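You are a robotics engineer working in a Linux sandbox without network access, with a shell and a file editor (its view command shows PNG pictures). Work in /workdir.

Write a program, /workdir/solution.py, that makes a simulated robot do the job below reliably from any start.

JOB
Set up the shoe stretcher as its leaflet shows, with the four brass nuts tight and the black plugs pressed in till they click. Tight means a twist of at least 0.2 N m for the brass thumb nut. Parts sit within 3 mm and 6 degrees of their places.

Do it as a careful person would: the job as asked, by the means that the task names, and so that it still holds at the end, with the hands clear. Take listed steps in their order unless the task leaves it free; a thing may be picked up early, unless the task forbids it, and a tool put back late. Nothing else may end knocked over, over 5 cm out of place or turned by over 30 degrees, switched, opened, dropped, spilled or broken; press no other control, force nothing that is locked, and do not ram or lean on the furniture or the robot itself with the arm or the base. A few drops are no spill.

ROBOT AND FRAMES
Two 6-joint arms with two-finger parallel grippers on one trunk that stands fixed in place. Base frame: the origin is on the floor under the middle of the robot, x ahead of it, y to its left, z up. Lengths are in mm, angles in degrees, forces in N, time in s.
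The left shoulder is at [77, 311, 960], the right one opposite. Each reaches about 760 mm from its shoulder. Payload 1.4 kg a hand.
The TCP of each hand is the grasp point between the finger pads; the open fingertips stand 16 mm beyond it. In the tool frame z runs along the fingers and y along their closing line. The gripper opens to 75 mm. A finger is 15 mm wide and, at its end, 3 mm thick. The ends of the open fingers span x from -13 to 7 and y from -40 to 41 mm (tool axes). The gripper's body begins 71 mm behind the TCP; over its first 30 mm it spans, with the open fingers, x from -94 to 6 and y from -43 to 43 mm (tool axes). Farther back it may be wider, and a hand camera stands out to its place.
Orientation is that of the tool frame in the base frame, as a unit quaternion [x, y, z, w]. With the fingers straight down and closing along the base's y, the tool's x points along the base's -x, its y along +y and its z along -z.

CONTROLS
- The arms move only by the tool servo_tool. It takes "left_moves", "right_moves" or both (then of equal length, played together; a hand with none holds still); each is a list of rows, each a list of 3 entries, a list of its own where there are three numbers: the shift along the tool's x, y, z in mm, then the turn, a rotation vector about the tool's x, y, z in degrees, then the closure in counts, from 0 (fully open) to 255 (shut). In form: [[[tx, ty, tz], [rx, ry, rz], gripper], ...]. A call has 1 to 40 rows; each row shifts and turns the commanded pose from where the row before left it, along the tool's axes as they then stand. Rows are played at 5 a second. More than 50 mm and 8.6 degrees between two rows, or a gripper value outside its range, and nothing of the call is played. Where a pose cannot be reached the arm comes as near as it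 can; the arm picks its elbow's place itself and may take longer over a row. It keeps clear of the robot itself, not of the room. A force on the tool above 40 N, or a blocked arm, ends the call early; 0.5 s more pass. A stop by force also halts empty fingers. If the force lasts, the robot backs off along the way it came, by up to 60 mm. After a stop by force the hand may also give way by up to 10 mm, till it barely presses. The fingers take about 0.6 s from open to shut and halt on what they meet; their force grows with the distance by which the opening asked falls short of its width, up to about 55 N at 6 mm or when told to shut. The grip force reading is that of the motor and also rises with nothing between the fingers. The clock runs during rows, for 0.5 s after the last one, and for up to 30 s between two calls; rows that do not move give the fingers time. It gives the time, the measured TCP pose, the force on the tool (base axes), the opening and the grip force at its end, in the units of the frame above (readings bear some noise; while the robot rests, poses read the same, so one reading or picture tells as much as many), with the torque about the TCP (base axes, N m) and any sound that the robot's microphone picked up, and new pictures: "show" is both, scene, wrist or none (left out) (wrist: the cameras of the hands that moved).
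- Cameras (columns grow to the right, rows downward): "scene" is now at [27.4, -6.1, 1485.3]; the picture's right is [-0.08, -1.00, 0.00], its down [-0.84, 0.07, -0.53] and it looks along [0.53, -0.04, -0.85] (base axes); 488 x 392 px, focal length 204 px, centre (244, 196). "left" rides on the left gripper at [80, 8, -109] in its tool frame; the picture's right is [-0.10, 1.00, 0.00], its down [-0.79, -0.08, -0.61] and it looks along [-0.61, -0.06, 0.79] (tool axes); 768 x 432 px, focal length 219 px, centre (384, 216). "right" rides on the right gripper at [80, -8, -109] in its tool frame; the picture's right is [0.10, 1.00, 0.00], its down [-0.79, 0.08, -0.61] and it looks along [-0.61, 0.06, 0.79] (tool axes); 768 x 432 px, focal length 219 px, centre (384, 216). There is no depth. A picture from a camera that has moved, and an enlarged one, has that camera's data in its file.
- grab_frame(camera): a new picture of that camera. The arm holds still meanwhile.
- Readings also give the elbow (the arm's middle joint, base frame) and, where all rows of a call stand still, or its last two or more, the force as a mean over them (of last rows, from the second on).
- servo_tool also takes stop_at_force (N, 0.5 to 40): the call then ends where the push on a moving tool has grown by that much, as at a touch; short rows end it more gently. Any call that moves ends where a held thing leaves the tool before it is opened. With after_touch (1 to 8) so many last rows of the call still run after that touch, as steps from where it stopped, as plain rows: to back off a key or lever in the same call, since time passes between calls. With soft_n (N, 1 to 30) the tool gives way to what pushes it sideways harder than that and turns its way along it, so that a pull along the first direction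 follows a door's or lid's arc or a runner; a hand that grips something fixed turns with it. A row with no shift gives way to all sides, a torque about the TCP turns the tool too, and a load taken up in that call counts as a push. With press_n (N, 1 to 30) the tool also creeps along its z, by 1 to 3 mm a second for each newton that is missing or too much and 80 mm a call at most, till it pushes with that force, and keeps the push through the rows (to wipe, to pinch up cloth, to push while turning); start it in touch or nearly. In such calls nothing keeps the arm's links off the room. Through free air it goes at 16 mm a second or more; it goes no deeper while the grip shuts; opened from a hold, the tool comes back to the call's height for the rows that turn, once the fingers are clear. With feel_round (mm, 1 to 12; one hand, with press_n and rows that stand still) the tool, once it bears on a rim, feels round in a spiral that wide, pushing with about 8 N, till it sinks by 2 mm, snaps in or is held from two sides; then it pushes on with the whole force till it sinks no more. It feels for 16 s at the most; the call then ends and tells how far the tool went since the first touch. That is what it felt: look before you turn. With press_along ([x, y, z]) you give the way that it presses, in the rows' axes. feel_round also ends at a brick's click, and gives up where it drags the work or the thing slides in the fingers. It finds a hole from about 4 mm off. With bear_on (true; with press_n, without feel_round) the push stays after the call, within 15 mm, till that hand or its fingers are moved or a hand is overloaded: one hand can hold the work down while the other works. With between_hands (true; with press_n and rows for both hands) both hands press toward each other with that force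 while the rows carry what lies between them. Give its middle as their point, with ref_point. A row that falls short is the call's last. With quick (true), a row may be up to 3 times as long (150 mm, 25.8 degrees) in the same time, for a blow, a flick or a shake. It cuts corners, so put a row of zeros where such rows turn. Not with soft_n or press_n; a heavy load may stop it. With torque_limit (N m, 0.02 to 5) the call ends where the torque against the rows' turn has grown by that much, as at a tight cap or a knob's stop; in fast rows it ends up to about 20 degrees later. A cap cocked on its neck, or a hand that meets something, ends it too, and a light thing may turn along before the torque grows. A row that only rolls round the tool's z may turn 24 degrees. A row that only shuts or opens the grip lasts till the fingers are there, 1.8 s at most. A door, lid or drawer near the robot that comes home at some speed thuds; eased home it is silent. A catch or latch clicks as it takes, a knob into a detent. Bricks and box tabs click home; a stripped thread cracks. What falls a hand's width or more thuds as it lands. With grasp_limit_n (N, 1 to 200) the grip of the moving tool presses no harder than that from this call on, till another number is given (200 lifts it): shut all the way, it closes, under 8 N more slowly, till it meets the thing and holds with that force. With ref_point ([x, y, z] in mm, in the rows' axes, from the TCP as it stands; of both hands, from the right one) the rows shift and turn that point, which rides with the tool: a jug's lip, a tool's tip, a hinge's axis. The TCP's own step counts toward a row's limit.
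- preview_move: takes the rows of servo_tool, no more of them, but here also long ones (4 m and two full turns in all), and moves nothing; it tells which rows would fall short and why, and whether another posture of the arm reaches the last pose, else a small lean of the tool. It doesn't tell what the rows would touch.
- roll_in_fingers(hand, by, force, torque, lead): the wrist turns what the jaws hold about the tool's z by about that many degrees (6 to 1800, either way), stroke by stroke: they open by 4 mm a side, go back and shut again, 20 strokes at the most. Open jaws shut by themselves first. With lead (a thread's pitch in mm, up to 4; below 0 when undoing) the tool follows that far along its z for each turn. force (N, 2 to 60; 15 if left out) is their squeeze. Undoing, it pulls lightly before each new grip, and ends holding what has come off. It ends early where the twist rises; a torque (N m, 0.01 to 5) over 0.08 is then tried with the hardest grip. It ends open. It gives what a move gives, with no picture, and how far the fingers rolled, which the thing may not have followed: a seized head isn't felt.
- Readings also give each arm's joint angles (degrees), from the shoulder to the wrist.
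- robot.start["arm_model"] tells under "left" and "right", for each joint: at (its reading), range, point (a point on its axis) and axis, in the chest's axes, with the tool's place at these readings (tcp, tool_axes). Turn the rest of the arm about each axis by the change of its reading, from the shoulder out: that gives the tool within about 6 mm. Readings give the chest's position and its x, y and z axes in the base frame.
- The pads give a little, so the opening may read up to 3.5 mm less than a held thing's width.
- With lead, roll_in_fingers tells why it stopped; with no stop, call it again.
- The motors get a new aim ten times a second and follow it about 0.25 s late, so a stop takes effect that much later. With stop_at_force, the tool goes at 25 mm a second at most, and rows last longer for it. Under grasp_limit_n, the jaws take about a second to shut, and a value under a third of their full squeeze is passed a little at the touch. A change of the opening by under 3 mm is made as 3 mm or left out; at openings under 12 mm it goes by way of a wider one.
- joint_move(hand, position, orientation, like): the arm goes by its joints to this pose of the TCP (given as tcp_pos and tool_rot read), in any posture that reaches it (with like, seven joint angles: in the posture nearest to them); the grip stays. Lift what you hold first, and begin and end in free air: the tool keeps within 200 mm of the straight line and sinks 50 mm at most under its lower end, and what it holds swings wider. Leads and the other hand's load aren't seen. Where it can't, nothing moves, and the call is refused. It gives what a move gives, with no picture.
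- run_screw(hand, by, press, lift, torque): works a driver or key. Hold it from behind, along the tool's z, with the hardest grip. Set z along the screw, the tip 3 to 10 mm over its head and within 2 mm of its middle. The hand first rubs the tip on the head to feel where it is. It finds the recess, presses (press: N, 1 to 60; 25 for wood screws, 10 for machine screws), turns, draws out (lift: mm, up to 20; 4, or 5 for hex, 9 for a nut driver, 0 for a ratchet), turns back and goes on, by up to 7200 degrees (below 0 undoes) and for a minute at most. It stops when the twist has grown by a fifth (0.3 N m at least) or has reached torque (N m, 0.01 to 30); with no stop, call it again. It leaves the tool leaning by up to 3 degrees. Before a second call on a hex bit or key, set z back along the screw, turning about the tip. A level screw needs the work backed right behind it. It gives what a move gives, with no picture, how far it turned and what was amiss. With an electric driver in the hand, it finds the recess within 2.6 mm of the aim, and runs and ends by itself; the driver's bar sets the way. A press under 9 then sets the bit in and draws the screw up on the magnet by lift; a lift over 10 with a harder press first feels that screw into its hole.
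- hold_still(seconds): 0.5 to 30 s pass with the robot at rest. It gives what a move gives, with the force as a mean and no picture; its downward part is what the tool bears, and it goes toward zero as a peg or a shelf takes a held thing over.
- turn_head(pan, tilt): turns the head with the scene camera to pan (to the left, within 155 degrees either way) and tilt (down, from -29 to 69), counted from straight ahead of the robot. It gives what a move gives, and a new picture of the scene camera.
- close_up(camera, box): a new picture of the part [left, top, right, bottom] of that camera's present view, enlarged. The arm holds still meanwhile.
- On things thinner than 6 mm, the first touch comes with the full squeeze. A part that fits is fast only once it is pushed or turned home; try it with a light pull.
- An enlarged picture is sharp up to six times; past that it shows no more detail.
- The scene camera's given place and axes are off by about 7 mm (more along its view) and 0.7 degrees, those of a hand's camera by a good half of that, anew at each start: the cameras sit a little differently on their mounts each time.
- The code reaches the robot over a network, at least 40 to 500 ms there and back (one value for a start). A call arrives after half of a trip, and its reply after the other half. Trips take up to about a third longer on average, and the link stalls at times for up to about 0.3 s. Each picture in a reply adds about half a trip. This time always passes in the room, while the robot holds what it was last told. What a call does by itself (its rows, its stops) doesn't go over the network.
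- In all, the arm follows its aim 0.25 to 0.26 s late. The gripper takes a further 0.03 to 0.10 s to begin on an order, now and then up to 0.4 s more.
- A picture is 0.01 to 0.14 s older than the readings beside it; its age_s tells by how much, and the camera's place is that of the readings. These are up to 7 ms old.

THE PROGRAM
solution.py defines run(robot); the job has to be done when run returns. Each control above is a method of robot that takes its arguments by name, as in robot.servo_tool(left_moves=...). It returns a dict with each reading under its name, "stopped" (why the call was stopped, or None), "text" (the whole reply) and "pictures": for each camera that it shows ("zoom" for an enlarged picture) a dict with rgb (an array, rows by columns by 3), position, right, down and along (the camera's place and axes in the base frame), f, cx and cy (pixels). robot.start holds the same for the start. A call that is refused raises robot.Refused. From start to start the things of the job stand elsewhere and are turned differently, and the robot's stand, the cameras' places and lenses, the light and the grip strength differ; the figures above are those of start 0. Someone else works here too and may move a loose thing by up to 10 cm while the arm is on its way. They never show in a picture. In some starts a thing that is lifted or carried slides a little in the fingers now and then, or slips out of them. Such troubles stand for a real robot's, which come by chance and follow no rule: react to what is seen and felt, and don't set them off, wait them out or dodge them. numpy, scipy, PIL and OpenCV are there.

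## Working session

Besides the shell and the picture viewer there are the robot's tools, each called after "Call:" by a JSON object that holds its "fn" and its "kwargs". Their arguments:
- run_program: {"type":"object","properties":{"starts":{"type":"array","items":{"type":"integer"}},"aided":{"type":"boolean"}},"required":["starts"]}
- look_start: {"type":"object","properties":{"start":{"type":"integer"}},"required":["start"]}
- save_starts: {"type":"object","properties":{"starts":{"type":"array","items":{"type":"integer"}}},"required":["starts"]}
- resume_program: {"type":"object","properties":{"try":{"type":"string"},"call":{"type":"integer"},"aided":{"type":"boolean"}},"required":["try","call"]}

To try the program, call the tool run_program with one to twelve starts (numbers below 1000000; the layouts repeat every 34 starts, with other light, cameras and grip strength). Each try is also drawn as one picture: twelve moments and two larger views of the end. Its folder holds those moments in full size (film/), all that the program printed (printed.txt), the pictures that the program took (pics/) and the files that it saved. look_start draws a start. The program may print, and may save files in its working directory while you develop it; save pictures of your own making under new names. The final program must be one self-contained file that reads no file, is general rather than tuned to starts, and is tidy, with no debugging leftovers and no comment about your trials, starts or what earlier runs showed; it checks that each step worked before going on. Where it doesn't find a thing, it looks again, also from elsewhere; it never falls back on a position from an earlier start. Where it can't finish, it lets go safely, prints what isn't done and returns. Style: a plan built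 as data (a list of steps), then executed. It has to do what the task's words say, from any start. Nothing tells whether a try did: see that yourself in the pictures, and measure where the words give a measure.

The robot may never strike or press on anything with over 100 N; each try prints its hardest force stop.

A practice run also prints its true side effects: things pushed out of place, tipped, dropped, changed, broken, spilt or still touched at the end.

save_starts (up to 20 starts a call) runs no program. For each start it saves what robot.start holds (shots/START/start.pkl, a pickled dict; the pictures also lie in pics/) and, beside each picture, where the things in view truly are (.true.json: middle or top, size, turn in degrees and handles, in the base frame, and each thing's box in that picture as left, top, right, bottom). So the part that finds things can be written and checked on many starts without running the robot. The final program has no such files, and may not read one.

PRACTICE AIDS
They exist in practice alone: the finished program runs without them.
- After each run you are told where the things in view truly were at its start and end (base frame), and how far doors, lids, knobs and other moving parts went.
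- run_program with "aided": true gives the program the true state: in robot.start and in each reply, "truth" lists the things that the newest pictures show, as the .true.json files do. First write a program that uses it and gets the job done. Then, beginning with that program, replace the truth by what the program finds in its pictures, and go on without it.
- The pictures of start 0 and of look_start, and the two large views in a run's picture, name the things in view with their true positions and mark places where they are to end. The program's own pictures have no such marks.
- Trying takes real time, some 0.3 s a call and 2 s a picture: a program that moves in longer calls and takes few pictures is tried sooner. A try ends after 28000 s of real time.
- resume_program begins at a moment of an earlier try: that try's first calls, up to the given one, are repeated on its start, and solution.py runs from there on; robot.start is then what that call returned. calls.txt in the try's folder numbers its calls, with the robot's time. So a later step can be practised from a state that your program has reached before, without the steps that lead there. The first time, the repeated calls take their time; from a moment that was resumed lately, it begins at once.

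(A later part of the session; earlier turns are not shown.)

```bash
cd /workdir; cat src/z_plan.py src/h_job.py
```

```text
# ---------------------------------------------------------------- the job

Step = namedtuple("Step", "title action arguments")
BOTH = (("left", 1), ("right", -1))


def both(action, kind, x, y, z, title):
    """The same step for the left and the right stretcher."""
    return [Step(f"{title} ({side} stretcher)", action, (kind.format(side), shift(x, sign * y, z))) for side, sign in BOTH]


def in_turn(*lists):
    return [step for steps in zip(*lists) for step in steps]


BLOCKS = [*both("slide_on", "instep block", INSTEP_POST, STRETCHER, 26, "fit the instep block"),
          *both("slide_on", "heel block", HEEL_POST, STRETCHER, 12, "fit the heel block")]
PLAN = [
    Step("find the plate and the parts", "survey", ()),
    *(Step(f"calibrate the {side} hand", "calibrate", (side,)) for side, _ in BOTH),
    Step("look for hidden parts", "scan_front", ()),
    Step("rake in what lies out of reach", "bring_in", ()),
    *both("slide_on", "heel riser", HEEL_POST, STRETCHER, 0, "fit the heel riser"),
    *both("slide_on", "wedge", INSTEP_POST, STRETCHER, 0, "fit the spreader wedge"),
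    *both("slide_on", "{} inner toe", *INNER_PIN, 0, "fit the inner toe half"),
    *both("slide_on", "{} outer toe", *OUTER_PIN, 0, "fit the outer toe half"),
    *(step for half, x, y in (("inner", 64.2, 39.7), ("outer", 56.3, 95)) for step in in_turn(
        both("plug_in", "plug", x, y, 26, f"stand a plug in the {half} toe half"),
        both("press_home", "plug", x, y, 26, f"press the {half} plug till it clicks"))),
    Step("move the nuts that the blocks would shut in", "make_room", ("nut", [step.arguments for step in BLOCKS])),
    *BLOCKS,
    *(step for post, x in (("instep", INSTEP_POST), ("heel", HEEL_POST)) for step in in_turn(
        both("slide_on", "nut", x, STRETCHER, 53.5, f"slip a nut over the {post} post"),
        both("tighten", "nut", x, STRETCHER, 46, f"tighten the {post} nut"))),
]


class Job(Hands):
    """Carries out steps, and gets the hands free again when one goes wrong."""

    ATTEMPTS = 12

    def do(self, step):
        for _ in range(self.ATTEMPTS):
            try:
                self.aim = None
                getattr(self, step.action)(*step.arguments)
                return True
            except (Trouble, self.link.robot.Refused) as trouble:
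                print(f"{step.title}: {trouble}")
                note("TROUBLE", step.title, trouble)
                self.recover()
                if self.hold:
                    break
        return False

    def recover(self):
        """Notes the pose that has failed, lays down what is held and opens the fingers."""
        for lay_down in (self.set_down, self.set_down, self.set_down, self.put_back, self.put_back):
            hold = self.hold
            if hold and hold.arm.gap < .5 * hold.width:
                hold.part.pose, self.hold, self.aim = hold.pose(), None, None
                self.room.lose(hold.part)
            if self.aim:
                (arm, tool), self.aim = self.aim, None
                arm.shunned.append(tool)
            if self.hold:
                try:
                    lay_down()
                    self.aim = None
                except (Trouble, self.link.robot.Refused) as trouble:
                    print(f"laying down the {hold.part.kind}: {trouble}")
        for arm in self.arms:
            if arm.grip == 255 and not self.hold:
                arm.set_grip(arm.gap + 12)

    def withdraw(self):
        for arm in self.arms:
            try:
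                self.park(arm)
            except (Trouble, self.link.robot.Refused) as trouble:
                print(f"parking the {arm.name} arm: {trouble}")


def run(robot):
    job, steps = Job(robot), list(PLAN)
    while steps and job.do(steps[0]):
        steps.pop(0)
    job.withdraw()
    print("Not done: " + "; ".join(step.title for step in steps) if steps else "The shoe stretcher is set up.")


# ---------------------------------------------------------------- looking

NOTHING = np.zeros((0, 3))
# Places of the hand over the plate (x, outward, z, inward heading, tilt) from which it is calibrated.
CALIBRATION_VIEWS = ((-120, 90, 170, 20, 15), (-40, 100, 130, 45, 25), (-60, 60, 130, 100, 15), (0, 160, 110, 80, 35),
                     (0, 90, 120, 0, 35), (-90, 40, 110, -40, 20), (-130, 70, 110, 0, -10), (-60, 120, 110, 0, 45))


def note(*words):
    pass


def widths_for(doubt):
    deviation = np.sqrt(doubt[:3, :3].trace() + 4 * doubt[3:, 3:].trace())
    return [width for width in (40, 28, 20, 14, 9, 6, 3) if width < 2.5 * deviation + 3] + [1.5, 1]


class Eyes:
    """Keeps the knowledge of the room and the arms' calibration up to date."""

    def __init__(self, robot):
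        self.link = Link(robot)
        self.arms = list(self.link.arms.values())
        for arm in self.arms:
            arm.white = white_of(robot.start["pictures"][arm.name]["rgb"])
        self.room = self.head = None

    def travel(self, arm, q, held=NOTHING, without=None, rest=2):
        """Takes the arm to joint angles q round everything known, with the other arm out of the way."""
        for other in self.arms:
            if other is not arm:
                self.park(other)
        if not within(q, 0):
            raise Trouble("the place is out of reach")
        if np.abs(q - arm.q).max() > 25:
            arm.bias, arm.misses = np.zeros(3), 0
        for _ in range(3):
            stopped = arm.send(arm.lead(plan_way(arm, self.room.relief(without), q, max(arm.gap, 1.), held)), rest=rest)
            if stopped:
                raise Trouble(stopped)
            miss = untwist(inv(links(arm.sign, q)[6]) @ arm.measured)
            if np.linalg.norm(miss[:3]) < 12 and np.linalg.norm(miss[3:]) < 2.5:
                return
            note("travel missed", miss)
            arm.relax()
        raise Trouble("the arm did not get to its place")

    def park(self, arm):
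        if np.abs(arm.q - PARKED).max() > 6:
            way = plan_way(arm, self.room.relief(), PARKED, max(arm.gap, 1.), NOTHING) if self.room else arm.swing_path(arm.q, PARKED)
            arm.send(arm.lead(way))

    def overview(self):
        for arm in self.arms:
            self.park(arm)
        self.link.call("turn_head", pan=2, tilt=60)
        return View(self.link.overview(SEARCHED))

    def survey(self):
        view = self.overview()
        plate = find_plate(view)
        if plate is None:
            raise Trouble("the base plate was not found")
        self.head, plate = inv(plate), view.given @ plate
        robot = inv(shift(*plate[:2, 3], 757) @ turn("z", heading(plate)))
        for arm in self.arms:
            arm.calibration.base = robot
        self.room = Room(find_slab(view, self.head, robot), self.arms, table_plan(view, self.head))
        self.take_in(find_parts(view, self.head, ways_to_lie(SHAPES), *self.room.bounds()))
        self.room.survey()

    def missing(self):
        return [kind for kind in SHAPES if sum(part.kind == kind for part in self.room.parts) < STOCK[kind]]

    def take_in(self, found, least=SURE, most=99):
        """Adds newly found parts as far as the kit has them.

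        Places where something new has turned up are trusted; those beyond reach, or looked at in vain, are doubted."""
        def merit(part):
            far = ramp(min(arm.distance(part.middle()) for arm in self.arms), 750, 800)
            return (part.merit + .3 * any(np.linalg.norm(place - part.middle()[:2]) < 25 for place in newcomers) - .5 * far
                    - .55 * sum(np.linalg.norm((place - part.middle())[:2]) < 12 for place in self.room.denied))

        newcomers = self.room.newcomers() if self.room.upset else []
        supported, count = self.room.support(), len(self.room.parts)
        for part in sorted(found, key=merit, reverse=True):
            if merit(part) > least and part.kind in self.missing() and supported(part) and len(self.room.parts) < count + most:
                self.room.parts.append(part)

    def cover(self, arm, without=None):
        """What may stand in the way of the hand camera's view."""
        world = inv(arm.camera())
        return [(hand_shape(arm.gap + 1), inv(arm.calibration.camera())), (SLAB, world @ self.room.robot @ shift(3)),
                *((part.shape, world @ part.pose) for part in self.room.parts if part is not without)]

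    def see_plate(self, arm, view, least=.3):
        calibration, guess = arm.calibration, inv(arm.camera())
        doubt = carried(calibration.camera_doubt(arm.q, arm.play), guess)
        fit = track(view, PLATE, guess, doubt, self.cover(arm), widths_for(doubt))
        note("plate", fit.share, fit.holes, fit.length, untwist(inv(arm.tool()) @ inv(calibration.camera() @ fit.pose)))
        if fit.share > least and fit.length > 300 * least:
            calibration.learn(arm.q, arm.play, fit)
            return True
        return False

    def calibrate(self, side):
        arm = self.link.arms[side]
        calibration, good = arm.calibration, 0
        arm.set_grip(75)
        for x, y, z, yaw, tilt in CALIBRATION_VIEWS:
            poses = shift(x - np.arange(0, 200, 20.), -arm.sign * y, z) @ hand_pose(arm.sign * yaw, tilt)
            q = calibration.joints(poses)
            q = q[within(q, 8)]
            q = q[hand_room(arm, self.room.relief(), q, 75., NOTHING) == len(Relief.MARGINS)]
            if len(q):
                self.travel(arm, q[0], rest=4)
                view = arm.look()
                good += self.see_plate(arm, view, .5)
                tool = inv(calibration.camera())
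                doubt = carried(calibration.doubt[18:24, 18:24], tool) + spread(.3, .3, .3, .1, .1, .1)
                fit = track(view, fingers_shape(arm.gap), tool, doubt, [(Shape([Solid(PALM)]), tool)], (8, 5, 3, 1.5, 1))
                if fit.share > .5:
                    calibration.learn_fingers(fit)
        if good < 4:
            raise Trouble(f"the {arm.name} hand's camera could not be calibrated")

    def close_look(self, arm, part, margin):
        return arm.look(at(part.pose, part.shape.centre) + box((-1, 1), (-1, 1), (-.6, .6)) * (.75 * part.shape.radius + margin))

    def see_loose(self, arm, part, least=.78):
        """Refines a loose part's pose, and which way up it lies; tells whether the part is there."""
        view, camera, cover = self.close_look(arm, part, 16), arm.camera(), self.cover(arm, part)
        flat, fit = settle(view, camera, part.kind, part.pose @ inv(part.tip), cover, (12, 8, 5, 3, 1.5, 1, 1), part.tip)
        (*place, yaw), level = spot(part.kind, flat), shift(z=rise(part.kind, flat))
        choices, rivals = [(flat, fit, part.tip)], []
        if part.kind == "plug" and fit.share > .1 and (fit.share < .8 or part.ambiguous):
            rivals = list(product(map(tipped, (0, 30, 68, 90)), range(0, 360, 30)))
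        elif part.kind in self.room.upset:
            rivals = [(tip, yaw) for tip in (np.eye(4), *LIES[part.kind].tips) if tip[2, 2] * part.tip[2, 2] < -.9]
        for tip, yaw in rivals:
            guess = level @ resting(part.kind, *place, yaw)
            choices.append((*settle(view, camera, part.kind, guess, cover, (7, 4, 2.5, 1.5, 1), tip), tip))
        merits = [fit.share - lean(tip) / 2000 + .08 * (part.kind != "plug") * fit.length / part.shape.radius for _, fit, tip in choices]
        flat, fit, tip = choices[np.argmax(merits)]
        note("rival", np.array(merits[:2]) * 100)
        if rivals and part.kind == "plug":
            part.ambiguous = any(merit > max(merits) - .08 and (a @ b)[:3, 2] @ (flat @ tip)[:3, 2] < .5
                                 for merit, (a, _, b) in zip(merits, choices))
        note("loose", part.kind, fit.share, fit.holes, fit.length / part.shape.radius, float(lean(tip)), np.subtract(spot(part.kind, flat), spot(part.kind, part.pose @ inv(part.tip))))
        seen = fit.share + .15 * (fit.holes > .8) > least and fit.length > 2 * part.shape.radius
        if seen:
            part.pose, part.tip = flat @ tip, tip
        return seen

    def see_held(self, arm, part, grasp):
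        """The tool's pose in the frame of the part that it holds, or None. A slide in the fingers must show clearly."""
        part.pose = arm.tool() @ inv(grasp)
        view, mount, best = self.close_look(arm, part, 10), arm.calibration.camera(), None
        firm, slid = (carried(spread(*deviations), inv(grasp)) for deviations in ((1.5, .7, 1.5, 1.5, 2.5, 2), (6, 1, 6, 3, 12, 6)))
        for doubt, widths in ((firm, (2.5, 1.5, 1, 1)), (firm, widths_for(firm / 9)), (slid, widths_for(slid / 9))):
            fit = track(view, part.shape, inv(grasp @ mount), doubt, self.cover(arm, part), widths)
            note("held", part.kind, fit.share, fit.holes, untwist(inv(grasp) @ inv(mount @ fit.pose)))
            if best is None or fit.share > best.share + .06 and (fit.share > .92 or best.share < .42):
                best = fit
        # The polished wedge mirrors what is round it, which hides much of its outline.
        return inv(mount @ best.pose) if best.share > (.25 if part.kind == "wedge" else .42) else None

    def see_fitted(self, arm, part):
        """How far a part sits above where it was put; looks from elsewhere before it gives the part up."""
        doubt = spread(.5, .5, 3, 1, 1, .01) if part.kind in ("plug", "nut") else spread(1.2, 1.2, 3, 2, 2, 2)
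        for again in (False, True):
            arm = again and self.look_over(part.middle()) or arm
            view = self.close_look(arm, part, 16)
            for height in (1.5, 9, 17, 27, 35, 47):
                fit = track(view, part.shape, inv(arm.camera()) @ shift(z=height) @ part.pose, doubt, self.cover(arm, part),
                            (6, 4, 2.5, 1.5, 1))
                off = untwist(inv(part.pose) @ arm.camera() @ fit.pose)
                note("fitted", part.kind, fit.share, fit.holes, fit.length, off)
                if fit.share > (.45 if height < 2 else .65) and np.linalg.norm(off[:2]) < 5:
                    return off[2] - 1.5
        self.room.lose(part)
        raise Trouble(f"the {part.kind} is not on its seat")

    def look_over(self, point):
        """Brings a hand's camera high over a point, to a new place each time; gives the arm, or None if none gets there."""
        hands = hand_pose(np.arange(0, 360, 30.)[:, None], np.arange(-25, 56, 10.)).reshape(-1, 4, 4)
        relief, choices = self.room.relief(), []
        for arm, (spot_seen, added) in product(self.arms, (((0, -90, 220), 0), ((0, -150, 235), 2.5))):
            tools = shift(*(point - at(hands @ arm.calibration.mount, [spot_seen])[:, 0]).T) @ hands
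            eyes = (tools @ arm.calibration.mount)[:, :3, 3]
            robot = inv(self.room.robot)
            hidden = [SLAB.solids[0].hides(eye, at(robot, [point]), 20.)[0] for eye in at(robot, eyes)]
            cost = assess(arm, relief, tools, 58., 0)[0] + 8 * (1 - unit(eyes - point)[:, 2]) + 5. * np.array(hidden)
            choices.append((cost.min() + added + (np.abs(arm.q - PARKED).max() < 6) / 2, arm, tools[cost.argmin()]))
        cost, arm, tool = min(choices, key=lambda choice: choice[0])
        if not np.isfinite(cost):
            return None
        arm.shunned.append(tool)
        self.travel(arm, arm.calibration.joints(tool), rest=3)
        return arm

    def find_round(self, arm, point, kinds, *without):
        """The parts that a hand's camera finds round a point, on the table or on other things."""
        view = arm.look(point + box((-140, 140), (-140, 140), (0,)))
        return find_parts(view, arm.camera(), ways_to_lie(kinds, self.room.upset), point[:2] - 125, point[:2] + 125, self.cover(arm)[:2],
                          [part for part in self.room.parts if part not in without], self.room.support(*without))

    def find_again(self, part, fallen=False):
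        """Looks for a part from high over the place where it was; tells whether it has moved."""
        place, tip = part.middle(), part.tip
        arm = self.look_over(place)
        if fallen or not (arm and self.see_loose(arm, part)):
            found = self.find_round(arm, place, [part.kind], part) if arm else []
            note("round", [(round(float(x.merit), 2), round(float(lean(x.tip))), x.middle() - place) for x in found[:3]])
            if found:
                best = max(found, key=lambda other: other.merit - np.linalg.norm(other.middle() - place) / 400)
                part.pose, part.tip, part.ambiguous = best.pose, best.tip, best.ambiguous
            if not found or not self.see_loose(arm, part, .6):
                self.room.lose(part)
                raise Trouble(f"the {part.kind} is not seen where it was")
        return np.linalg.norm(part.middle() - place) > 10 or lean(inv(tip) @ part.tip) > 1

    def scan(self, places):
        """Looks for missing parts round these places with the hands' cameras."""
        found = []
        for x, y in places:
            point, kinds = np.array([x, y, TABLE]), [kind for kind in self.missing() if kind in NEEDED]
            arm = kinds and self.look_over(point)
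            if arm:
                found += self.find_round(arm, point, kinds)
                self.take_in(found)
        self.room.survey()
        return found

    def scan_front(self):
        """Scans along the robot's front, where the head's camera does not see."""
        return self.scan(at(self.room.robot, box((200,), (0, -190, 190, -380, 380), (0,)))[:, :2])

    def search(self, kind=None):
        """Looks everywhere for missing parts; doubtful finds count only if they are of this kind and there is no other."""
        view = self.overview()
        places = [place[:2] for place in self.room.lost]
        self.room.plan, self.room.lost = table_plan(view, self.head), []
        self.room.survey()
        found = find_parts(view, self.head, ways_to_lie(self.missing()), *self.room.bounds(), known=self.room.parts)
        self.take_in(found)
        self.room.survey()
        note("newcomers", *self.room.newcomers(), "lost", *places)
        found += self.scan(self.room.newcomers() + places) + self.scan_front() + self.scan(box((-80, 70), (-70, 70), (0,))[:, :2])
        self.take_in([part for part in found if part.kind == kind], SURE if self.room.loose(kind) else .85, 1)
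        self.room.survey()
        if kind and not self.room.loose(kind):
            self.room.denied = []
            raise Trouble(f"no {kind} was found")
```

```bash
cd /workdir; cat src/f_room.py; cat dev/ck.py dev/sm.py dev/ed.py; ls dev runs | tr '\n' ' '
```

```text
# ---------------------------------------------------------------- the room

AREA = (-400, -620), (460, 640)
# The part of the table in which things are looked for, in the robot's base frame.
SEARCHED = box((175, 830), (-540, 580), (740,))
# The slab that the robot's trunk stands on, in the robot's base frame.
SLAB_FRONT, SLAB_TOP = 162., 858.
SLAB = Shape([Solid(box((-200, SLAB_FRONT + 2), (-430, 430), (797, SLAB_TOP + 2)), step=100)])


def find_slab(view, camera, robot):
    """Corrects the robot's pose in the world by the slab's front edge, where that stands out against the table."""
    xs, ys = np.arange(-24, 24.5, .5), np.arange(-420, 421, 20.)
    points = at(inv(camera) @ robot, box(SLAB_FRONT + xs, ys, (SLAB_TOP,))).reshape(len(xs), len(ys), 3)
    light = np.log(view.sample(view.pixels(points)).sum(-1) + 20)
    steps = light[2:] - light[:-2]
    clear = steps.max(0) > .35
    if clear.mean() < .5:
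        return robot @ shift(6)
    slope, offset = stats.theilslopes(xs[1:-1][steps.argmax(0)][clear], ys[clear], method="joint")[:2]
    return robot @ shift(offset) @ turn("z", -np.degrees(slope))


def table_plan(view, camera):
    return Plan(view, camera, *AREA, TABLE, [(SLAB, inv(view.given) @ shift(24))])


def survey_table(plan, known):
    """Where the table is, and how tall the unknown things on it can be at most."""
    smooth = cv2.GaussianBlur(np.log(plan.rgb + 8), (0, 0), .6)
    rough = cv2.morphologyEx(smooth, cv2.MORPH_GRADIENT, disc(2)).max(-1)
    plain = plan.valid & (rough < .035 + 2 * np.percentile(rough[plan.valid], 25)) & (plan.colourless > .5)
    own = np.max([polygon(plain.shape, plan.cells(at(pose, solid.points)))
                  for shape, pose in known for solid in shape.solids], 0)
    own = cv2.dilate(own, disc(10)) > 0
    labels = ndimage.label(cv2.morphologyEx(np.uint8(plain | own), cv2.MORPH_OPEN, disc(12)) > own)[0]
    touches = np.bincount(labels[cv2.dilate(np.uint8(own), disc(4)) > 0], minlength=labels.max() + 1)
    touches[0] = 0
    table = polygon(plain.shape, np.argwhere((touches > .12 * touches.sum())[labels]))
    bare = ndimage.binary_dilation((touches > 10)[labels], iterations=15, mask=plain | own)
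    strange = 1 - cv2.dilate(np.uint8(bare | own), disc(2))
    standing = cv2.morphologyEx(strange * plan.valid, cv2.MORPH_OPEN, disc(4)) & cv2.erode(table, disc(10))
    heights, eye = np.full(plain.shape, TABLE, np.float32), ((plan.eye[:2] - plan.low) / CELL)[::-1]
    for z in np.arange(TABLE + 6, 250, 6):
        heights[standing > 0] = z
        k = (plan.eye[2] - TABLE) / (plan.eye[2] - z)
        standing &= cv2.warpAffine(strange, np.c_[k * np.eye(2), (1 - k) * eye], plain.shape[::-1],
                                   flags=cv2.INTER_NEAREST | cv2.WARP_INVERSE_MAP, borderValue=1)
    return table > 0, heights


class Relief:
    """The heights of everything on the table, widened by each of several margins."""

    MARGINS = np.array([0, 1, 2, 3, 4, 6, 8, 11, 15])

    def __init__(self, clutter, things):
        self.heights = cv2.resize(np.int16(10 * clutter), None, fx=CELL, fy=CELL, interpolation=cv2.INTER_NEAREST)
        for shape, pose in things:
            for solid in shape.solids:
                points = at(pose, solid.points)
                cells = points[:, :2] - AREA[0]
                low = np.clip(cells.min(0) - 1, 0, self.heights.shape).astype(int)
                patch = self.heights[low[0]:int(max(cells[:, 0].max(), 0)) + 2, low[1]:int(max(cells[:, 1].max(), 0)) + 2]
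                if patch.size:
                    np.maximum(patch, int(10 * points[:, 2].max()), out=patch, where=polygon(patch.shape, cells - low) > 0)
        layer, layers = self.heights, []
        for margin in range(self.MARGINS[-1] + 1):
            layers += [layer] * (margin in self.MARGINS)
            layer = cv2.dilate(layer, cv2.getStructuringElement((cv2.MORPH_CROSS, cv2.MORPH_RECT)[margin % 2], (3, 3)))
        self.layers = np.stack(layers, -1).reshape(-1, len(layers))

    def cells(self, points):
        i, j = np.moveaxis(np.clip(points[..., :2] - AREA[0] + .5, 0, np.subtract(self.heights.shape, 1)).astype(int), -1, 0)
        return i * self.heights.shape[1] + j

    def room(self, points, need, slack):
        """How many margins each set of points keeps, passing above things by need plus slack times the margin."""
        cells, spare = self.cells(points), 10 * (points[..., 2] - need)
        slack = 10 * np.broadcast_to(slack, spare.shape)
        close = np.nonzero(self.layers[cells, -1] + slack * self.MARGINS[-1] > spare)
        kept = np.full(spare.shape, len(self.MARGINS))
        kept[close] = (self.layers[cells[close]] + slack[close][:, None] * self.MARGINS <= spare[close][:, None]).sum(1)
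        return kept.min(-1)


FINGER = np.vstack([np.vstack([piece, Solid(piece, step=step).samples]) for piece, step in zip(finger(1, 0), (5, 12, 16))])
FINGER = FINGER[np.unique(np.round(FINGER / 2.5), axis=0, return_index=True)[1]]
FINGER = FINGER[FINGER[:, 2] > -57]


def finger_points(gaps):
    return np.concatenate([(FINGER + np.multiply.outer(gaps, (0, .5, 0))[..., None, :]) * (1, side, 1) for side in (1, -1)], -2)


def hand_points(arm):
    """Points on the palm, the camera and the wrist, in the tool's frame."""
    camera = arm.calibration.mount @ shift(z=-11)
    return np.vstack([box(np.linspace(-94, 6.5, 8), np.linspace(-42, 42, 7), (-56,)),
                      box((-94, 6.5), np.linspace(-42, 42, 7), (-86,)),
                      at(camera, box(*[(-13, 0, 13)] * 3)), np.linspace((10, 0, -114), camera[:3, 3] - (15, 0, 0), 6),
                      lathe([(30, -110), (30, -140)], -44, n=8), ball(42, (-44, 0, -166))])


def body_points(arm, frames):
    """Points on the hand without its fingers, and on the forearm."""
    return np.concatenate([at(frames[6], hand_points(arm)), at(frames[3], box((-90, -55), (-32, 0, 32), (35, 75, 115))),
                           at(frames[2], lathe([(42, z) for z in (130, 190, 245, 275)], -ELBOW_OFFSET, n=8))], -2)


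def body_room(arm, relief, frames):
    """How many margins the hand keeps without its fingers; the posts are thin enough to need a test of their own."""
    tops = at(inv(frames[6]), [pin for pin in PINS if pin[2] == POST_TOP])
    palm = (np.abs(tops - PALM.mean(0)) - np.ptp(PALM, axis=0) / 2 - (4, 4, 2)).max(-1).min(-1)
    return np.minimum(relief.room(body_points(arm, frames), 3, 1), np.searchsorted(Relief.MARGINS, palm))


def own_room(arm, q, gap):
    """How many margins the hand keeps from the slab and the shoulder by the readings alone, which the robot goes by."""
    frames = links(arm.sign, q)
    x, _, z = np.moveaxis(np.concatenate([body_points(arm, frames), at(frames[6], finger_points(gap))], -2), -1, 0)
    hand = at(inv(frames[0]) @ frames[6], hand_points(arm))
    shoulder = np.maximum(np.hypot(hand[..., 0], hand[..., 1]) - 62, hand[..., 2] - 70).min(-1)
    return np.searchsorted(Relief.MARGINS, np.minimum(np.maximum(x - SLAB_FRONT, z - SLAB_TOP).min(-1), shoulder) - 1)


def zone(place, radius):
    """A round patch of the table, as high as the tallest part, to be kept clear of."""
    return Shape([Solid(lathe([(radius, TABLE), (radius, TABLE + 36)]), step=100)]), shift(*place[:2])


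class Room:
    """What is known of the table and the things on it; robot is the pose of the robot's base frame, plan the newest overview.

    Bare is where the table has ever been seen free of unknown things; upset are the kinds of part that may have fallen."""

    def __init__(self, robot, arms, plan):
        self.robot, self.arms, self.plan = robot, arms, plan
        self.table = self.clutter = None
        self.bare = np.zeros(plan.valid.shape, bool)
        self.parts, self.lost, self.denied, self.upset = [], [], [], set()

    def bounds(self):
        corners = at(self.robot, SEARCHED)[:, :2]
        return np.maximum(corners.min(0), (-360, -520)), np.minimum(corners.max(0), (440, 520))

    def loose(self, *kinds):
        return [part for part in self.parts if part.kind in kinds and not part.fitted]

    def fitted(self, kind, seat):
        return min((part for part in self.parts if part.kind == kind and part.fitted),
                   key=lambda part: np.linalg.norm(part.pose[:3, 3] - seat[:3, 3]))

    def lose(self, part):
        """Forgets where a part is, and keeps the hands over the place where it may be."""
        self.parts.remove(part)
        self.denied.append(part.middle())
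        self.lost.append(part.middle())
        self.upset.add(part.kind)

    def things(self, *without):
        return [(PLATE, np.eye(4)), (FITTINGS, np.eye(4))] + [(part.shape, part.pose) for part in self.parts if part not in without]

    def survey(self):
        self.table, self.clutter = survey_table(self.plan, self.things())
        self.bare |= self.table & (self.clutter <= TABLE)

    def cells(self, points):
        return tuple(np.moveaxis(np.clip((points[..., :2] - AREA[0]) / CELL, 0, np.subtract(self.bare.shape, 1)).astype(int), -1, 0))

    def newcomers(self):
        """The places of unknown things that stand where the table was bare, the largest first."""
        labels, count = ndimage.label(ndimage.binary_opening(self.bare & (self.clutter > TABLE), disc(6)))
        spots = sorted((np.argwhere(labels == label + 1) for label in range(count)), key=len, reverse=True)
        return [AREA[0] + CELL * cells.mean(0) for cells in spots[:3]]

    def relief(self, *without, more=()):
        return Relief(self.clutter, [*self.things(*without), *more, *(zone(place, 150) for place in self.lost), (SLAB, self.robot)])

    def support(self, *without):
        """A test of whether a newly found part lies clear of the known ones and has something to rest on."""
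        def test(part):
            points = at(part.pose, np.vstack([SURFACES[part.kind], part.shape.centre]))
            over = points[:, 2] - relief.heights.ravel()[relief.cells(points)] / 10
            return (over[-1] > 0 and over.min() < 5 and (self.bare[self.cells(part.middle())] or not part.tumbled())
                    and not any(part.overlaps(other) for other in self.parts if other not in without))

        relief = Relief(np.full(self.plan.valid.shape, TABLE), self.things(*without))
        return test

    def inside(self, points):
        """How far points lie inside the table's edge."""
        depth = ndimage.distance_transform_edt(self.table) - ndimage.distance_transform_edt(~self.table)
        return CELL * depth[self.cells(points)]

    def free_spots(self, relief, radius, count, reach=560):
        """Places on the table with this much space round them, for each arm in turn, the most spacious first."""
        free = self.table & (relief.heights[::int(CELL), ::int(CELL)] <= 10 * TABLE)
        space, spots = CELL * ndimage.distance_transform_edt(free), []
        x, y = np.meshgrid(*(np.arange(a, b, CELL) for a, b in zip(*AREA)), indexing="ij")
        for reached in [np.hypot(x - arm.shoulder()[0], y - arm.shoulder()[1]) < reach for arm in self.arms] * count:
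            k = np.unravel_index((space * reached).argmax(), space.shape)
            if space[k] * reached[k] > radius and len(spots) < count:
                spots.append((x[k], y[k]))
                space[np.hypot(x - x[k], y - y[k]) < 45] = 0
        return spots

    def stops(self, relief, kind):
        """Poses in which a part could be laid down."""
        spots = self.free_spots(relief, 14 + min(SHAPES[kind].radius, 34), 10 if kind == "nut" else 30, 640 if "toe" in kind else 560)
        stops = np.array([resting(kind, x, y, yaw) for x, y in spots
                          for yaw in range(0, 360, 360 if kind == "nut" else 20)]).reshape(-1, 4, 4)
        return stops[relief.room(at(stops, SURFACES[kind]), -.5, 0) >= 7]
from lab import *
import lab,sys
K.note=print
def load(p):
    J,i,n=pickle.load(open("/workdir/runs/"+p+".pkl","rb"))
    for q in J.room.parts: q.kind=q.kind.replace("spare bar","plug stand")
    return upgrade(J)
def near(J,x,y): return min(J.room.parts,key=lambda p:np.linalg.norm(at(inv(J.room.robot),p.middle())[:2]-(x,y)))
def relmap(J,p,f="/workdir/v/m.png",r=220):
    room=J.room; rel=room.relief()
    H=np.clip((rel.heights/10+17)*4,0,255).astype(np.uint8); im=cv2.applyColorMap(H,cv2.COLORMAP_TURBO)
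    T=cv2.resize(np.uint8(room.table),None,fx=2,fy=2,interpolation=0); im[(T==0)&(H==0)]=128
    c=(p.middle()[:2]-AREA[0]).astype(int); im=cv2.copyMakeBorder(im,r,r,r,r,0)[c[0]:c[0]+2*r,c[1]:c[1]+2*r].copy(); cv2.circle(im,(r,r),30,(255,255,255))
    return im[::-1,::-1]
"""summary of runs: python3 sm.py 051"""
import glob,sys,re
for d in sorted(glob.glob(f"/workdir/runs/{sys.argv[1]}_start*"),key=lambda d:int(d.split("start")[1])):
    try: L=open(d+"/notes.txt").read().split("\n")
    except Exception: print(d,"no notes"); continue
    steps=[l for l in L if " STEP " in l]; print("==",d.split("/")[-1],steps[-1][:110] if steps else "")
    last=None;n=0
    for l in L:
        if "TROUBLE" in l or "   ! " in l and "twist" not in l and "torque" not in l:
            k=l.split(" ",1)[1]
            if k==last: n+=1; continue
            if n: print("      x",n); n=0
            last=k; print("   ",l[:170].replace("TROUBLE ",""))
    if n: print("      x",n)
def sub(f,*pairs):
    s=open('/workdir/src/'+f).read()
    for a,b in zip(pairs[::2],pairs[1::2]):
        assert s.count(a)==1,(f,a,s.count(a))
        s=s.replace(a,b)
    open('/workdir/src/'+f,'w').write(s)
dev: __pycache__ cal_008_start3.pkl cal_008_start7.pkl calfit.py calk_3_left.pkl calk_3_right.pkl calk_7_left.pkl calk_7_right.pkl ck ck.py core.py crops.py data.py drags.py e1.py e2.py e3.py e4.py e5.py e6.py ed.py exp_top.py grips.py handrect.py hull.py kin.py lab.py lagfit.py layouts.pkl lg.py lq.py mos.py ortho.py ovs.py pic.py platefit.py platev.pkl plot.py probe.py reach.py refit.py replay.py shapefit.py shapes.pkl sm.py stub.py t1.py t10.py t11.py t12.py t13.py t14.py t15.py t16.py t17.py t18.py t19.py t2.py t20.py t21.py t22.py t23.py t24.py t25.py t26.py t27.py t28.py t29.py t3.py t30.py t31.py t32.py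 t33.py t34.py t35.py t36.py t4.py t5.py t6.py t7.py t8.py t9.py truth.pkl tumble_test.py views_nut.pkl views_plug.pkl vis.py  runs: 002_start1 003_start0 004_start0 005_start0 006_start0 007_start0 008_start3 008_start7 009_start7 010_start7 011_start7 012_start7 013_start7 014_start7 015_start7 016_start7 017_start7 018_start7 019_start7 020_start7 021_start7 022_start7 023_start7 024_start7 025_start1 025_start9 026_start0 026_start10 026_start2 026_start3 026_start4 026_start5 026_start6 026_start7 026_start8 027_start11 027_start12 027_start13 027_start14 027_start15 027_start16 027_start17 027_start18 027_start19 028_start7 029_start7 030_start7 031_start16 032_start16 033_start16 034_start16 035_start16 036_start16 037_start16 038_start16 039_start16 040_start16 041_start16 042_start16 043_start16 044_start16 045_start16 046_start16 047_start16 048_start16 049_start0 049_start10 049_start11 049_start2 049_start4 049_start5 049_start8 049_start9 050_start1 050_start12 050_start13 050_start14 050_start15 050_start3 050_start6 050_start7 051_start1 051_start12 051_start13 051_start14 051_start15 051_start3 051_start6 051_start7 052_start3 053_start0 053_start11 053_start12 053_start15 053_start2 053_start3 053_start5 053_start6 053_start7 053_start8 054_start0 054_start10 054_start4 054_start9 055_start1 055_start13 055_start14 055_start17 055_start18 055_start19 055_start3 055_start7 056_start20 056_start21 056_start22 056_start23 056_start24 056_start25 056_start26 056_start27 057_start28 057_start29 057_start30 057_start31 057_start32 057_start33 058_start25 059_start25 060_start1 060_start25 060_start27 060_start3 060_start31 060_start33 060_start47 060_start59 061_start47 062_start34 062_start35 062_start36 062_start37 062_start38 062_start39 062_start40 062_start41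 062_start42 062_start43 062_start44 062_start45 063_start35 064_start35 065_start35 066_start35 067_start35 
```

```bash
cd /workdir; cat src/d_arm.py
```

```text
# ---------------------------------------------------------------- the arms

SIDES = {"left": -1, "right": 1}
LOWEST = np.array([-148, -88, 29, -88, 2, -118.])
HIGHEST = np.array([173, 118, 165, 88, 178, 118.])
PARKED = np.array([-60, -10, 105, 75, 90, 0.])
UPPER_ARM, FOREARM, ELBOW_OFFSET, WRIST, TCP = 264., 245., 60., 74., (44., 0., 166.4)
STIFFNESS = np.radians([80, 80, 80, 10, 10, 10])
MASSES = ((1, (0, 0, 130), 1.4), (2, (-50, 0, 125), 1.), (3, (0, 0, 50), .45), (4, (0, 0, 30), .4),
          (5, (0, 0, 70), .7))


class Trouble(Exception):
    """Something did not go as planned."""


def links(sign, q):
    """The frames of the six links and of the tool, in the robot's base frame."""
    steps = (shift(60, -300 * sign, 960) @ turn("z", sign * q[..., 0]), shift(x=20) @ turn("y", q[..., 1]),
             shift(z=UPPER_ARM) @ turn("y", q[..., 2]), shift(-ELBOW_OFFSET, 0, FOREARM) @ turn("y", q[..., 3]),
             shift(z=WRIST) @ turn("x", sign * (q[..., 4] - 90)), turn("z", sign * q[..., 5]), shift(*TCP))
    frames = [steps[0]]
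    for step in steps[1:]:
        frames.append(frames[-1] @ step)
    return frames


def angles(sign, tool):
    """The joint angles for a tool pose in the robot's base frame; NaN beyond reach."""
    wrist = (tool @ shift(*np.negative(TCP)))[..., :3, 3] - (60, -300 * sign, 960)
    swing = np.degrees(np.arctan2(wrist[..., 1], wrist[..., 0]))
    local = turn("z", -swing) @ tool
    aside = -np.degrees(np.arcsin(np.clip(local[..., 1, 2], -1, 1)))
    pitch = np.arctan2(local[..., 0, 2], local[..., 2, 2]) % (2 * np.pi)
    out = np.hypot(wrist[..., 0], wrist[..., 1]) - 20 - WRIST * np.sin(pitch)
    up = wrist[..., 2] - WRIST * np.cos(pitch)
    fore = np.hypot(FOREARM, ELBOW_OFFSET)
    cosine = (out ** 2 + up ** 2 - UPPER_ARM ** 2 - fore ** 2) / (2 * UPPER_ARM * fore)
    bend = np.arccos(np.where(np.abs(cosine) <= 1, cosine, np.nan))
    shoulder = np.degrees(np.arctan2(out, up) - np.arctan2(fore * np.sin(bend), UPPER_ARM + fore * np.cos(bend)))
    elbow = np.degrees(bend + np.arctan2(ELBOW_OFFSET, FOREARM))
    roll = heading(turn("x", -aside) @ turn("y", -np.degrees(pitch)) @ local)
    return np.stack([sign * swing, shoulder, elbow, np.degrees(pitch) - shoulder - elbow, 90 + sign * aside,
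                     sign * roll], -1)


def joint_axes(sign, frames):
    return [factor * link[..., :3, k] for link, k, factor in zip(frames, (2, 1, 1, 1, 0, 2), (sign, 1, 1, 1, sign, sign))]


def gravity(sign, q):
    """The torque (N m) of the arm's weight on each joint."""
    frames = links(sign, q)
    axes, torque = joint_axes(sign, frames), np.zeros(q.shape)
    for k, centre, mass in MASSES:
        place = (frames[k] @ np.append(centre, 1))[..., :3]
        for j in range(1, k + 1):
            arm = place - frames[j][..., :3, 3]
            torque[..., j] += mass * 9.81e-3 * (arm[..., 0] * axes[j][..., 1] - arm[..., 1] * axes[j][..., 0])
    return torque


def within(q, margin=3.):
    return ((q > LOWEST + margin) & (q < HIGHEST - margin)).all(-1)


def hand_pose(yaw, tilt):
    """Fingers down and closing across the heading yaw, leaning by tilt so that they point along it."""
    return turn("z", yaw) @ turn("y", 180 - np.asarray(tilt, float))


class Calibration:
    """Where a hand and its camera truly are for given joint readings, learnt from views of the plate.

    The unknowns: each joint's offset, sag under load and play, the camera's mount, and the arm's base.
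    The arm is set up so that its offsets leave the hand's home place as read, which ties the base to them."""

    USUAL = np.r_[0, .2, -.5, 0, 0, 0, 0, .04, .06, .42, .55, 0, -.14, -.06, -.02, -.06, -.13, -.09,
                  0, 0, 0, -.15, 0, 0, 1, 0, -1, 0, -.85, 0]
    DOUBT = spread(.5, .7, .6, 3.5, 1.5, 2.5, .001, .03, .05, .15, .3, .001, *[.04] * 6,
                   3, 3, 3.5, .3, .35, .35, 10, 10, 2.5, .35, .5, 1)
    WOBBLE = spread(.45, .45, .45, .1, .1, .1)

    def __init__(self, sign, base):
        self.sign, self.base = sign, base
        self.mount = frame(np.array([[.0998 * sign, -.7882, -.6073], [.995, .0791 * sign, .0609 * sign],
                                     [0, -.6103, .7922]]), (80, -7.8 * sign, -109.4))
        self.mount = twist(untwist(self.mount))
        self.tie = np.array([(0, -4.9 * sign, 0), (.5, 0, 1), (4.5, 0, 1.6), (4.15, 0, -.7), (0, 2.3 * sign, 0), (0, -.7 * sign, 0)])
        self.values, self.doubt = self.USUAL.copy(), self.DOUBT.copy()
        self.views, self.finger_views = [], []

    def tool(self, q, play, load=None, values=None):
        v = self.values if values is None else values
        load = gravity(self.sign, q) if load is None else load
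        true = q + v[..., :6] + v[..., 6:12] * load + v[..., 12:18] * play
        return self.robot(v) @ links(self.sign, true)[6]

    def robot(self, values=None):
        v, shoulder = self.values if values is None else values, shift(60, -300 * self.sign, 960)
        return self.base @ shoulder @ shift(*np.moveaxis(v[..., :6] @ self.tie, -1, 0)) @ twist(v[..., 24:30]) @ inv(shoulder)

    def frames(self, q):
        true = q + self.values[:6] + self.values[6:12] * gravity(self.sign, q)
        return [self.robot() @ link for link in links(self.sign, true)]

    def camera(self, values=None):
        return self.mount @ twist((self.values if values is None else values)[..., 18:24])

    def joints(self, tool, play=0.):
        v = self.values
        true = angles(self.sign, inv(self.robot()) @ tool)
        return true - v[:6] - v[6:12] * gravity(self.sign, true - v[:6]) - v[12:18] * play

    def varied(self):
        return self.values + np.vstack([np.zeros(30), .01 * np.eye(30)])

    def camera_doubt(self, q, play):
        """The covariance of the camera's pose, in its own frame."""
        cameras = self.tool(q, play, values=self.varied()) @ self.camera(self.varied())
        slope = untwist(inv(cameras[0]) @ cameras[1:]).T / .01
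        return slope @ self.doubt @ slope.T + carried(self.WOBBLE, self.mount)

    def learn(self, q, play, fit):
        """Takes in a fit of the plate."""
        wobble = carried(self.WOBBLE, self.mount @ fit.pose)
        told = np.linalg.inv(np.linalg.inv(fit.told + 1e-6 * np.eye(6)) + wobble)
        self.views.append((q, play.copy(), gravity(self.sign, q), fit.pose, np.linalg.cholesky(told).T))
        self.solve()

    def learn_fingers(self, fit):
        """Takes in a fit of the hand's own fingertips."""
        told = np.linalg.inv(np.linalg.inv(fit.told + 1e-6 * np.eye(6)) + spread(.3, .2, .3, .3, .3, .3))
        self.finger_views.append((fit.pose, np.linalg.cholesky(told).T))
        self.solve()

    def solve(self):
        prior = np.linalg.inv(self.DOUBT)
        for _ in range(3):
            varied, misses = self.varied()[:, None], []
            if self.views:
                q, play, load, pose, root = (np.array(column) for column in zip(*self.views))
                miss = untwist(self.tool(q, play, load, varied) @ self.camera(varied) @ pose)
                misses.append((root @ miss[..., None])[..., 0])
            if self.finger_views:
                pose, root = (np.array(column) for column in zip(*self.finger_views))
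                misses.append((root @ untwist(self.camera(varied) @ pose)[..., None])[..., 0])
            miss = np.concatenate(misses, 1)
            slope = ((miss[1:] - miss[0]) / .01).reshape(30, -1).T
            trust = np.repeat(1 / (1 + (miss[0] ** 2).sum(1) / 30), 6)
            self.doubt = np.linalg.inv(prior + slope.T @ (trust[:, None] * slope))
            self.values = self.values - self.doubt @ (slope.T @ (trust * miss[0].ravel()) + prior @ (self.values - self.USUAL))


def lag(sign, q, way):
    """How far a joint's command must lead it to move it that way against its friction."""
    load = gravity(sign, q)
    return way * (np.array([.28, .6, .8, 1.1, 1., .78]) + (0, .11, 0, .1, .1, 0) * np.abs(load)) - (0, .03, 0, 0, 0, 0) * load


class Arm:
    """One arm: its readings, its commanded pose, moves that allow for its friction, and tool poses that have failed."""

    def __init__(self, link, name):
        self.link, self.name, self.sign = link, name, SIDES[name]
        self.q, self.play, self.grip, self.white = None, np.zeros(6), 0, None
        self.calibration, self.bias, self.misses = Calibration(self.sign, np.eye(4)), np.zeros(3), 0
        self.shunned = []

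    def read(self, reply):
        self.measured = frame(Rotation.from_quat(reply[self.name + "_tool_rot"]).as_matrix(), reply[self.name + "_tcp_pos"])
        coarse = np.delete(np.array(reply[self.name + "_joint angles"], float), 2)
        tools = links(self.sign, coarse + np.vstack([np.zeros(6), .01 * np.eye(6)]))[6]
        scale = 1 / np.array([.1, .1, .1, .035, .035, .035])
        slope = (untwist(inv(tools[0]) @ tools[1:]) * scale).T / .01
        miss = untwist(inv(tools[0]) @ self.measured) * scale
        q = coarse + np.linalg.solve(slope.T @ slope + np.eye(6) / .03 ** 2, slope.T @ miss)
        if self.q is None:
            self.command = self.measured
        else:
            self.play = np.clip(self.play + (q - self.q) / .12, -1, 1)
        self.q, self.gap = q, reply[self.name + "_finger_gap"]
        self.force = np.array(reply.get(self.name + "_mean force", reply[self.name + "_force"]))
        self.torque = np.array(reply[self.name + "_ft_torque"])

    def tool(self):
        return self.calibration.tool(self.q, self.play)

    def camera(self):
        return self.tool() @ self.calibration.camera()

    def shoulder(self):
        return self.calibration.frames(self.q)[0][:3, 3]

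    def distance(self, point):
        return np.linalg.norm((point - self.shoulder())[:2])

    def bearing(self, point):
        return np.degrees(np.arctan2(*(point - self.shoulder())[1::-1]))

    def correct(self, miss):
        """Learns by how much the hand misses its aims at the place where it is."""
        self.misses += 1
        self.bias = np.clip(self.bias + np.clip(miss, -4, 4) * max(1 / (self.misses + .8), .3), -7, 7)

    def send(self, commands, grip=None, rest=2, **options):
        """Plays commanded joint angles, one row each; the reason if the robot stopped."""
        if not np.isfinite(commands).all():
            raise Trouble("the place is out of reach")
        self.grip = self.grip if grip is None else grip
        poses = list(links(self.sign, np.array(commands))[6]) if len(commands) else []
        rows = []
        for pose in poses:
            step = untwist(inv(self.command) @ pose)
            n = int(max(np.linalg.norm(step[:3]) / 45, np.linalg.norm(step[3:]) / 8)) + 1
            for k in range(n, 0, -1):
                step = untwist(inv(self.command) @ pose) / k
                rows.append([step[:3].tolist(), step[3:].tolist(), self.grip])
                self.command = self.command @ twist(step)
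        rows += [[[0, 0, 0], [0, 0, 0], self.grip]] * rest
        for first in range(0, len(rows), 40):
            reply = self.link.call("servo_tool", **{self.name + "_moves": rows[first:first + 40]}, **options)
            if reply["stopped"] or any("out of reach" in key for key in reply):
                for arm in self.link.arms.values():
                    arm.relax()
                if reply["stopped"] or first + 40 < len(poses):
                    return reply["stopped"] or "the arm fell short"
        return None

    def relax(self):
        """Makes the pose where the hand stands the commanded one."""
        self.command = self.measured
        try:
            self.link.call("joint_move", hand=self.name, position=self.command[:3, 3].tolist(),
                           orientation=Rotation.from_matrix(self.command[:3, :3]).as_quat().tolist())
        except self.link.robot.Refused:
            pass

    def yielding(self, q, point, force, torque=(0, 0, 0)):
        """How far the commands must lead the soft joints for the hand to exert this wrench at a world point."""
        frames, robot = links(self.sign, q), inv(self.calibration.base)
        point, force, torque = at(robot, point), robot[:3, :3] @ force, robot[:3, :3] @ torque
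        return np.stack([(axis * (np.cross(point - link[..., :3, 3], force) / 1000 + torque)).sum(-1)
                         for link, axis in zip(frames, joint_axes(self.sign, frames))], -1) / STIFFNESS

    def lead(self, path):
        """The commands that take the joints along a path of joint angles."""
        where, way, ways = self.q.copy(), np.zeros(6), []
        for q in path:
            moves = np.abs(q - where) > (.04, .04, .05, .1, .1, .2)
            way = np.where(moves, np.sign(q - where), way)
            where = np.where(moves, q, where)
            ways.append(way)
        return path + lag(self.sign, path, np.array(ways))

    def swing_path(self, start, end, step=30.):
        tools = links(self.sign, start + np.linspace(0, 1, 9)[:, None] * (end - start))[6]
        moves = untwist(inv(tools[:-1]) @ tools[1:])
        length = np.maximum(np.linalg.norm(moves[:, :3], axis=1), 5 * np.linalg.norm(moves[:, 3:], axis=1)).sum()
        return start + np.linspace(0, 1, int(length / step) + 2)[1:, None] * (end - start)

    def line_path(self, start, end, step):
        move = untwist(inv(start) @ end)
        n = int(max(np.linalg.norm(move[:3]), 3 * np.linalg.norm(move[3:])) / step) + 1
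        poses = start @ twist(np.linspace(0, 1, n + 1)[:, None] * move)
        path = self.calibration.joints(poses)
        return self.calibration.joints(poses[1:], np.clip(self.play + (path[1:] - path[0]) / .12, -1, 1))

    def swing(self, q, **options):
        return self.send(self.lead(self.swing_path(self.q, q)), **options)

    def line(self, end, step=8., **options):
        return self.send(self.lead(self.line_path(self.tool(), end, step)), **options)

    def set_grip(self, gap, **options):
        return self.send([], int(round(np.clip(255 * (1 - gap / 75), 0, 255))), **{"rest": 4} | options)

    def look(self, points=None):
        """A picture of the hand's camera, enlarged to the given world points."""
        if points is None:
            return View(self.link.call("grab_frame", camera=self.name)["pictures"][self.name], self.white)
        return self.link.zoom(self.name, at(inv(self.camera()), points), self.white)


class Link:
    """The robot, with every reply passed on to the arms."""

    def __init__(self, robot):
        self.robot, self.heard = robot, []
        self.lenses = {name: View(picture, np.ones(3)) for name, picture in robot.start["pictures"].items()}
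        self.arms = {name: Arm(self, name) for name in SIDES}
        for arm in self.arms.values():
            arm.read(robot.start)

    def call(self, control, **arguments):
        reply = getattr(self.robot, control)(**arguments)
        self.heard += [reply["heard"]] if "heard" in reply else []
        if "left_tcp_pos" in reply:
            for arm in self.arms.values():
                arm.read(reply)
        return reply

    def zoom(self, camera, points, white):
        """A picture enlarged to points given in the camera's frame."""
        lens = self.lenses[camera]
        pixels = np.clip(lens.pixels(points), 0, lens.size)
        half = lens.size * np.clip((np.ptp(pixels, axis=0) / lens.size).max(), 1 / 6, 1) / 2
        middle = np.clip((pixels.min(0) + pixels.max(0)) / 2, half, lens.size - half)
        corners = [int(round(v)) for v in (*(middle - half), *(middle + half))]
        return View(self.call("close_up", camera=camera, box=corners)["pictures"]["zoom"], white)

    def overview(self, points):
        """One large picture of the head's camera, joined from enlargements, that shows the points (base frame)."""
        picture = self.call("grab_frame", camera="scene")["pictures"]["scene"]
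        lens, zoom = View(picture), 5
        pixels = np.clip(lens.pixels(at(inv(lens.given), points)), 0, lens.size)
        tile = lens.size // zoom
        count = np.minimum(np.ceil(np.ptp(pixels, axis=0) / (tile - 1)), zoom).astype(int)
        size = count * (tile - 1) + 1
        corner = np.clip((pixels.min(0) + pixels.max(0) - size) / 2, 0, lens.size - size).astype(int)
        whole = dict(picture, rgb=np.zeros((*(size[::-1] * zoom), 3), np.uint8), f=lens.f * zoom,
                     cx=(picture["cx"] - corner[0]) * zoom, cy=(picture["cy"] - corner[1]) * zoom)
        for place in np.ndindex(*count):
            first = corner + place * (tile - 1)
            part = self.call("close_up", camera="scene", box=[*first.tolist(), *(first + tile).tolist()])["pictures"]["zoom"]
            k = whole["f"] / part["f"]
            move = [[k, 0, whole["cx"] - .5 - k * (part["cx"] - .5)], [0, k, whole["cy"] - .5 - k * (part["cy"] - .5)]]
            same = picture["rgb"][first[1]:first[1] + tile[1], first[0]:first[0] + tile[0]]
            cv2.warpAffine(cv2.convertScaleAbs(part["rgb"], alpha=same.mean() / part["rgb"].mean()), np.array(move),
                           whole["rgb"].shape[1::-1], whole["rgb"], cv2.INTER_LINEAR, cv2.BORDER_TRANSPARENT)
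        return whole
```

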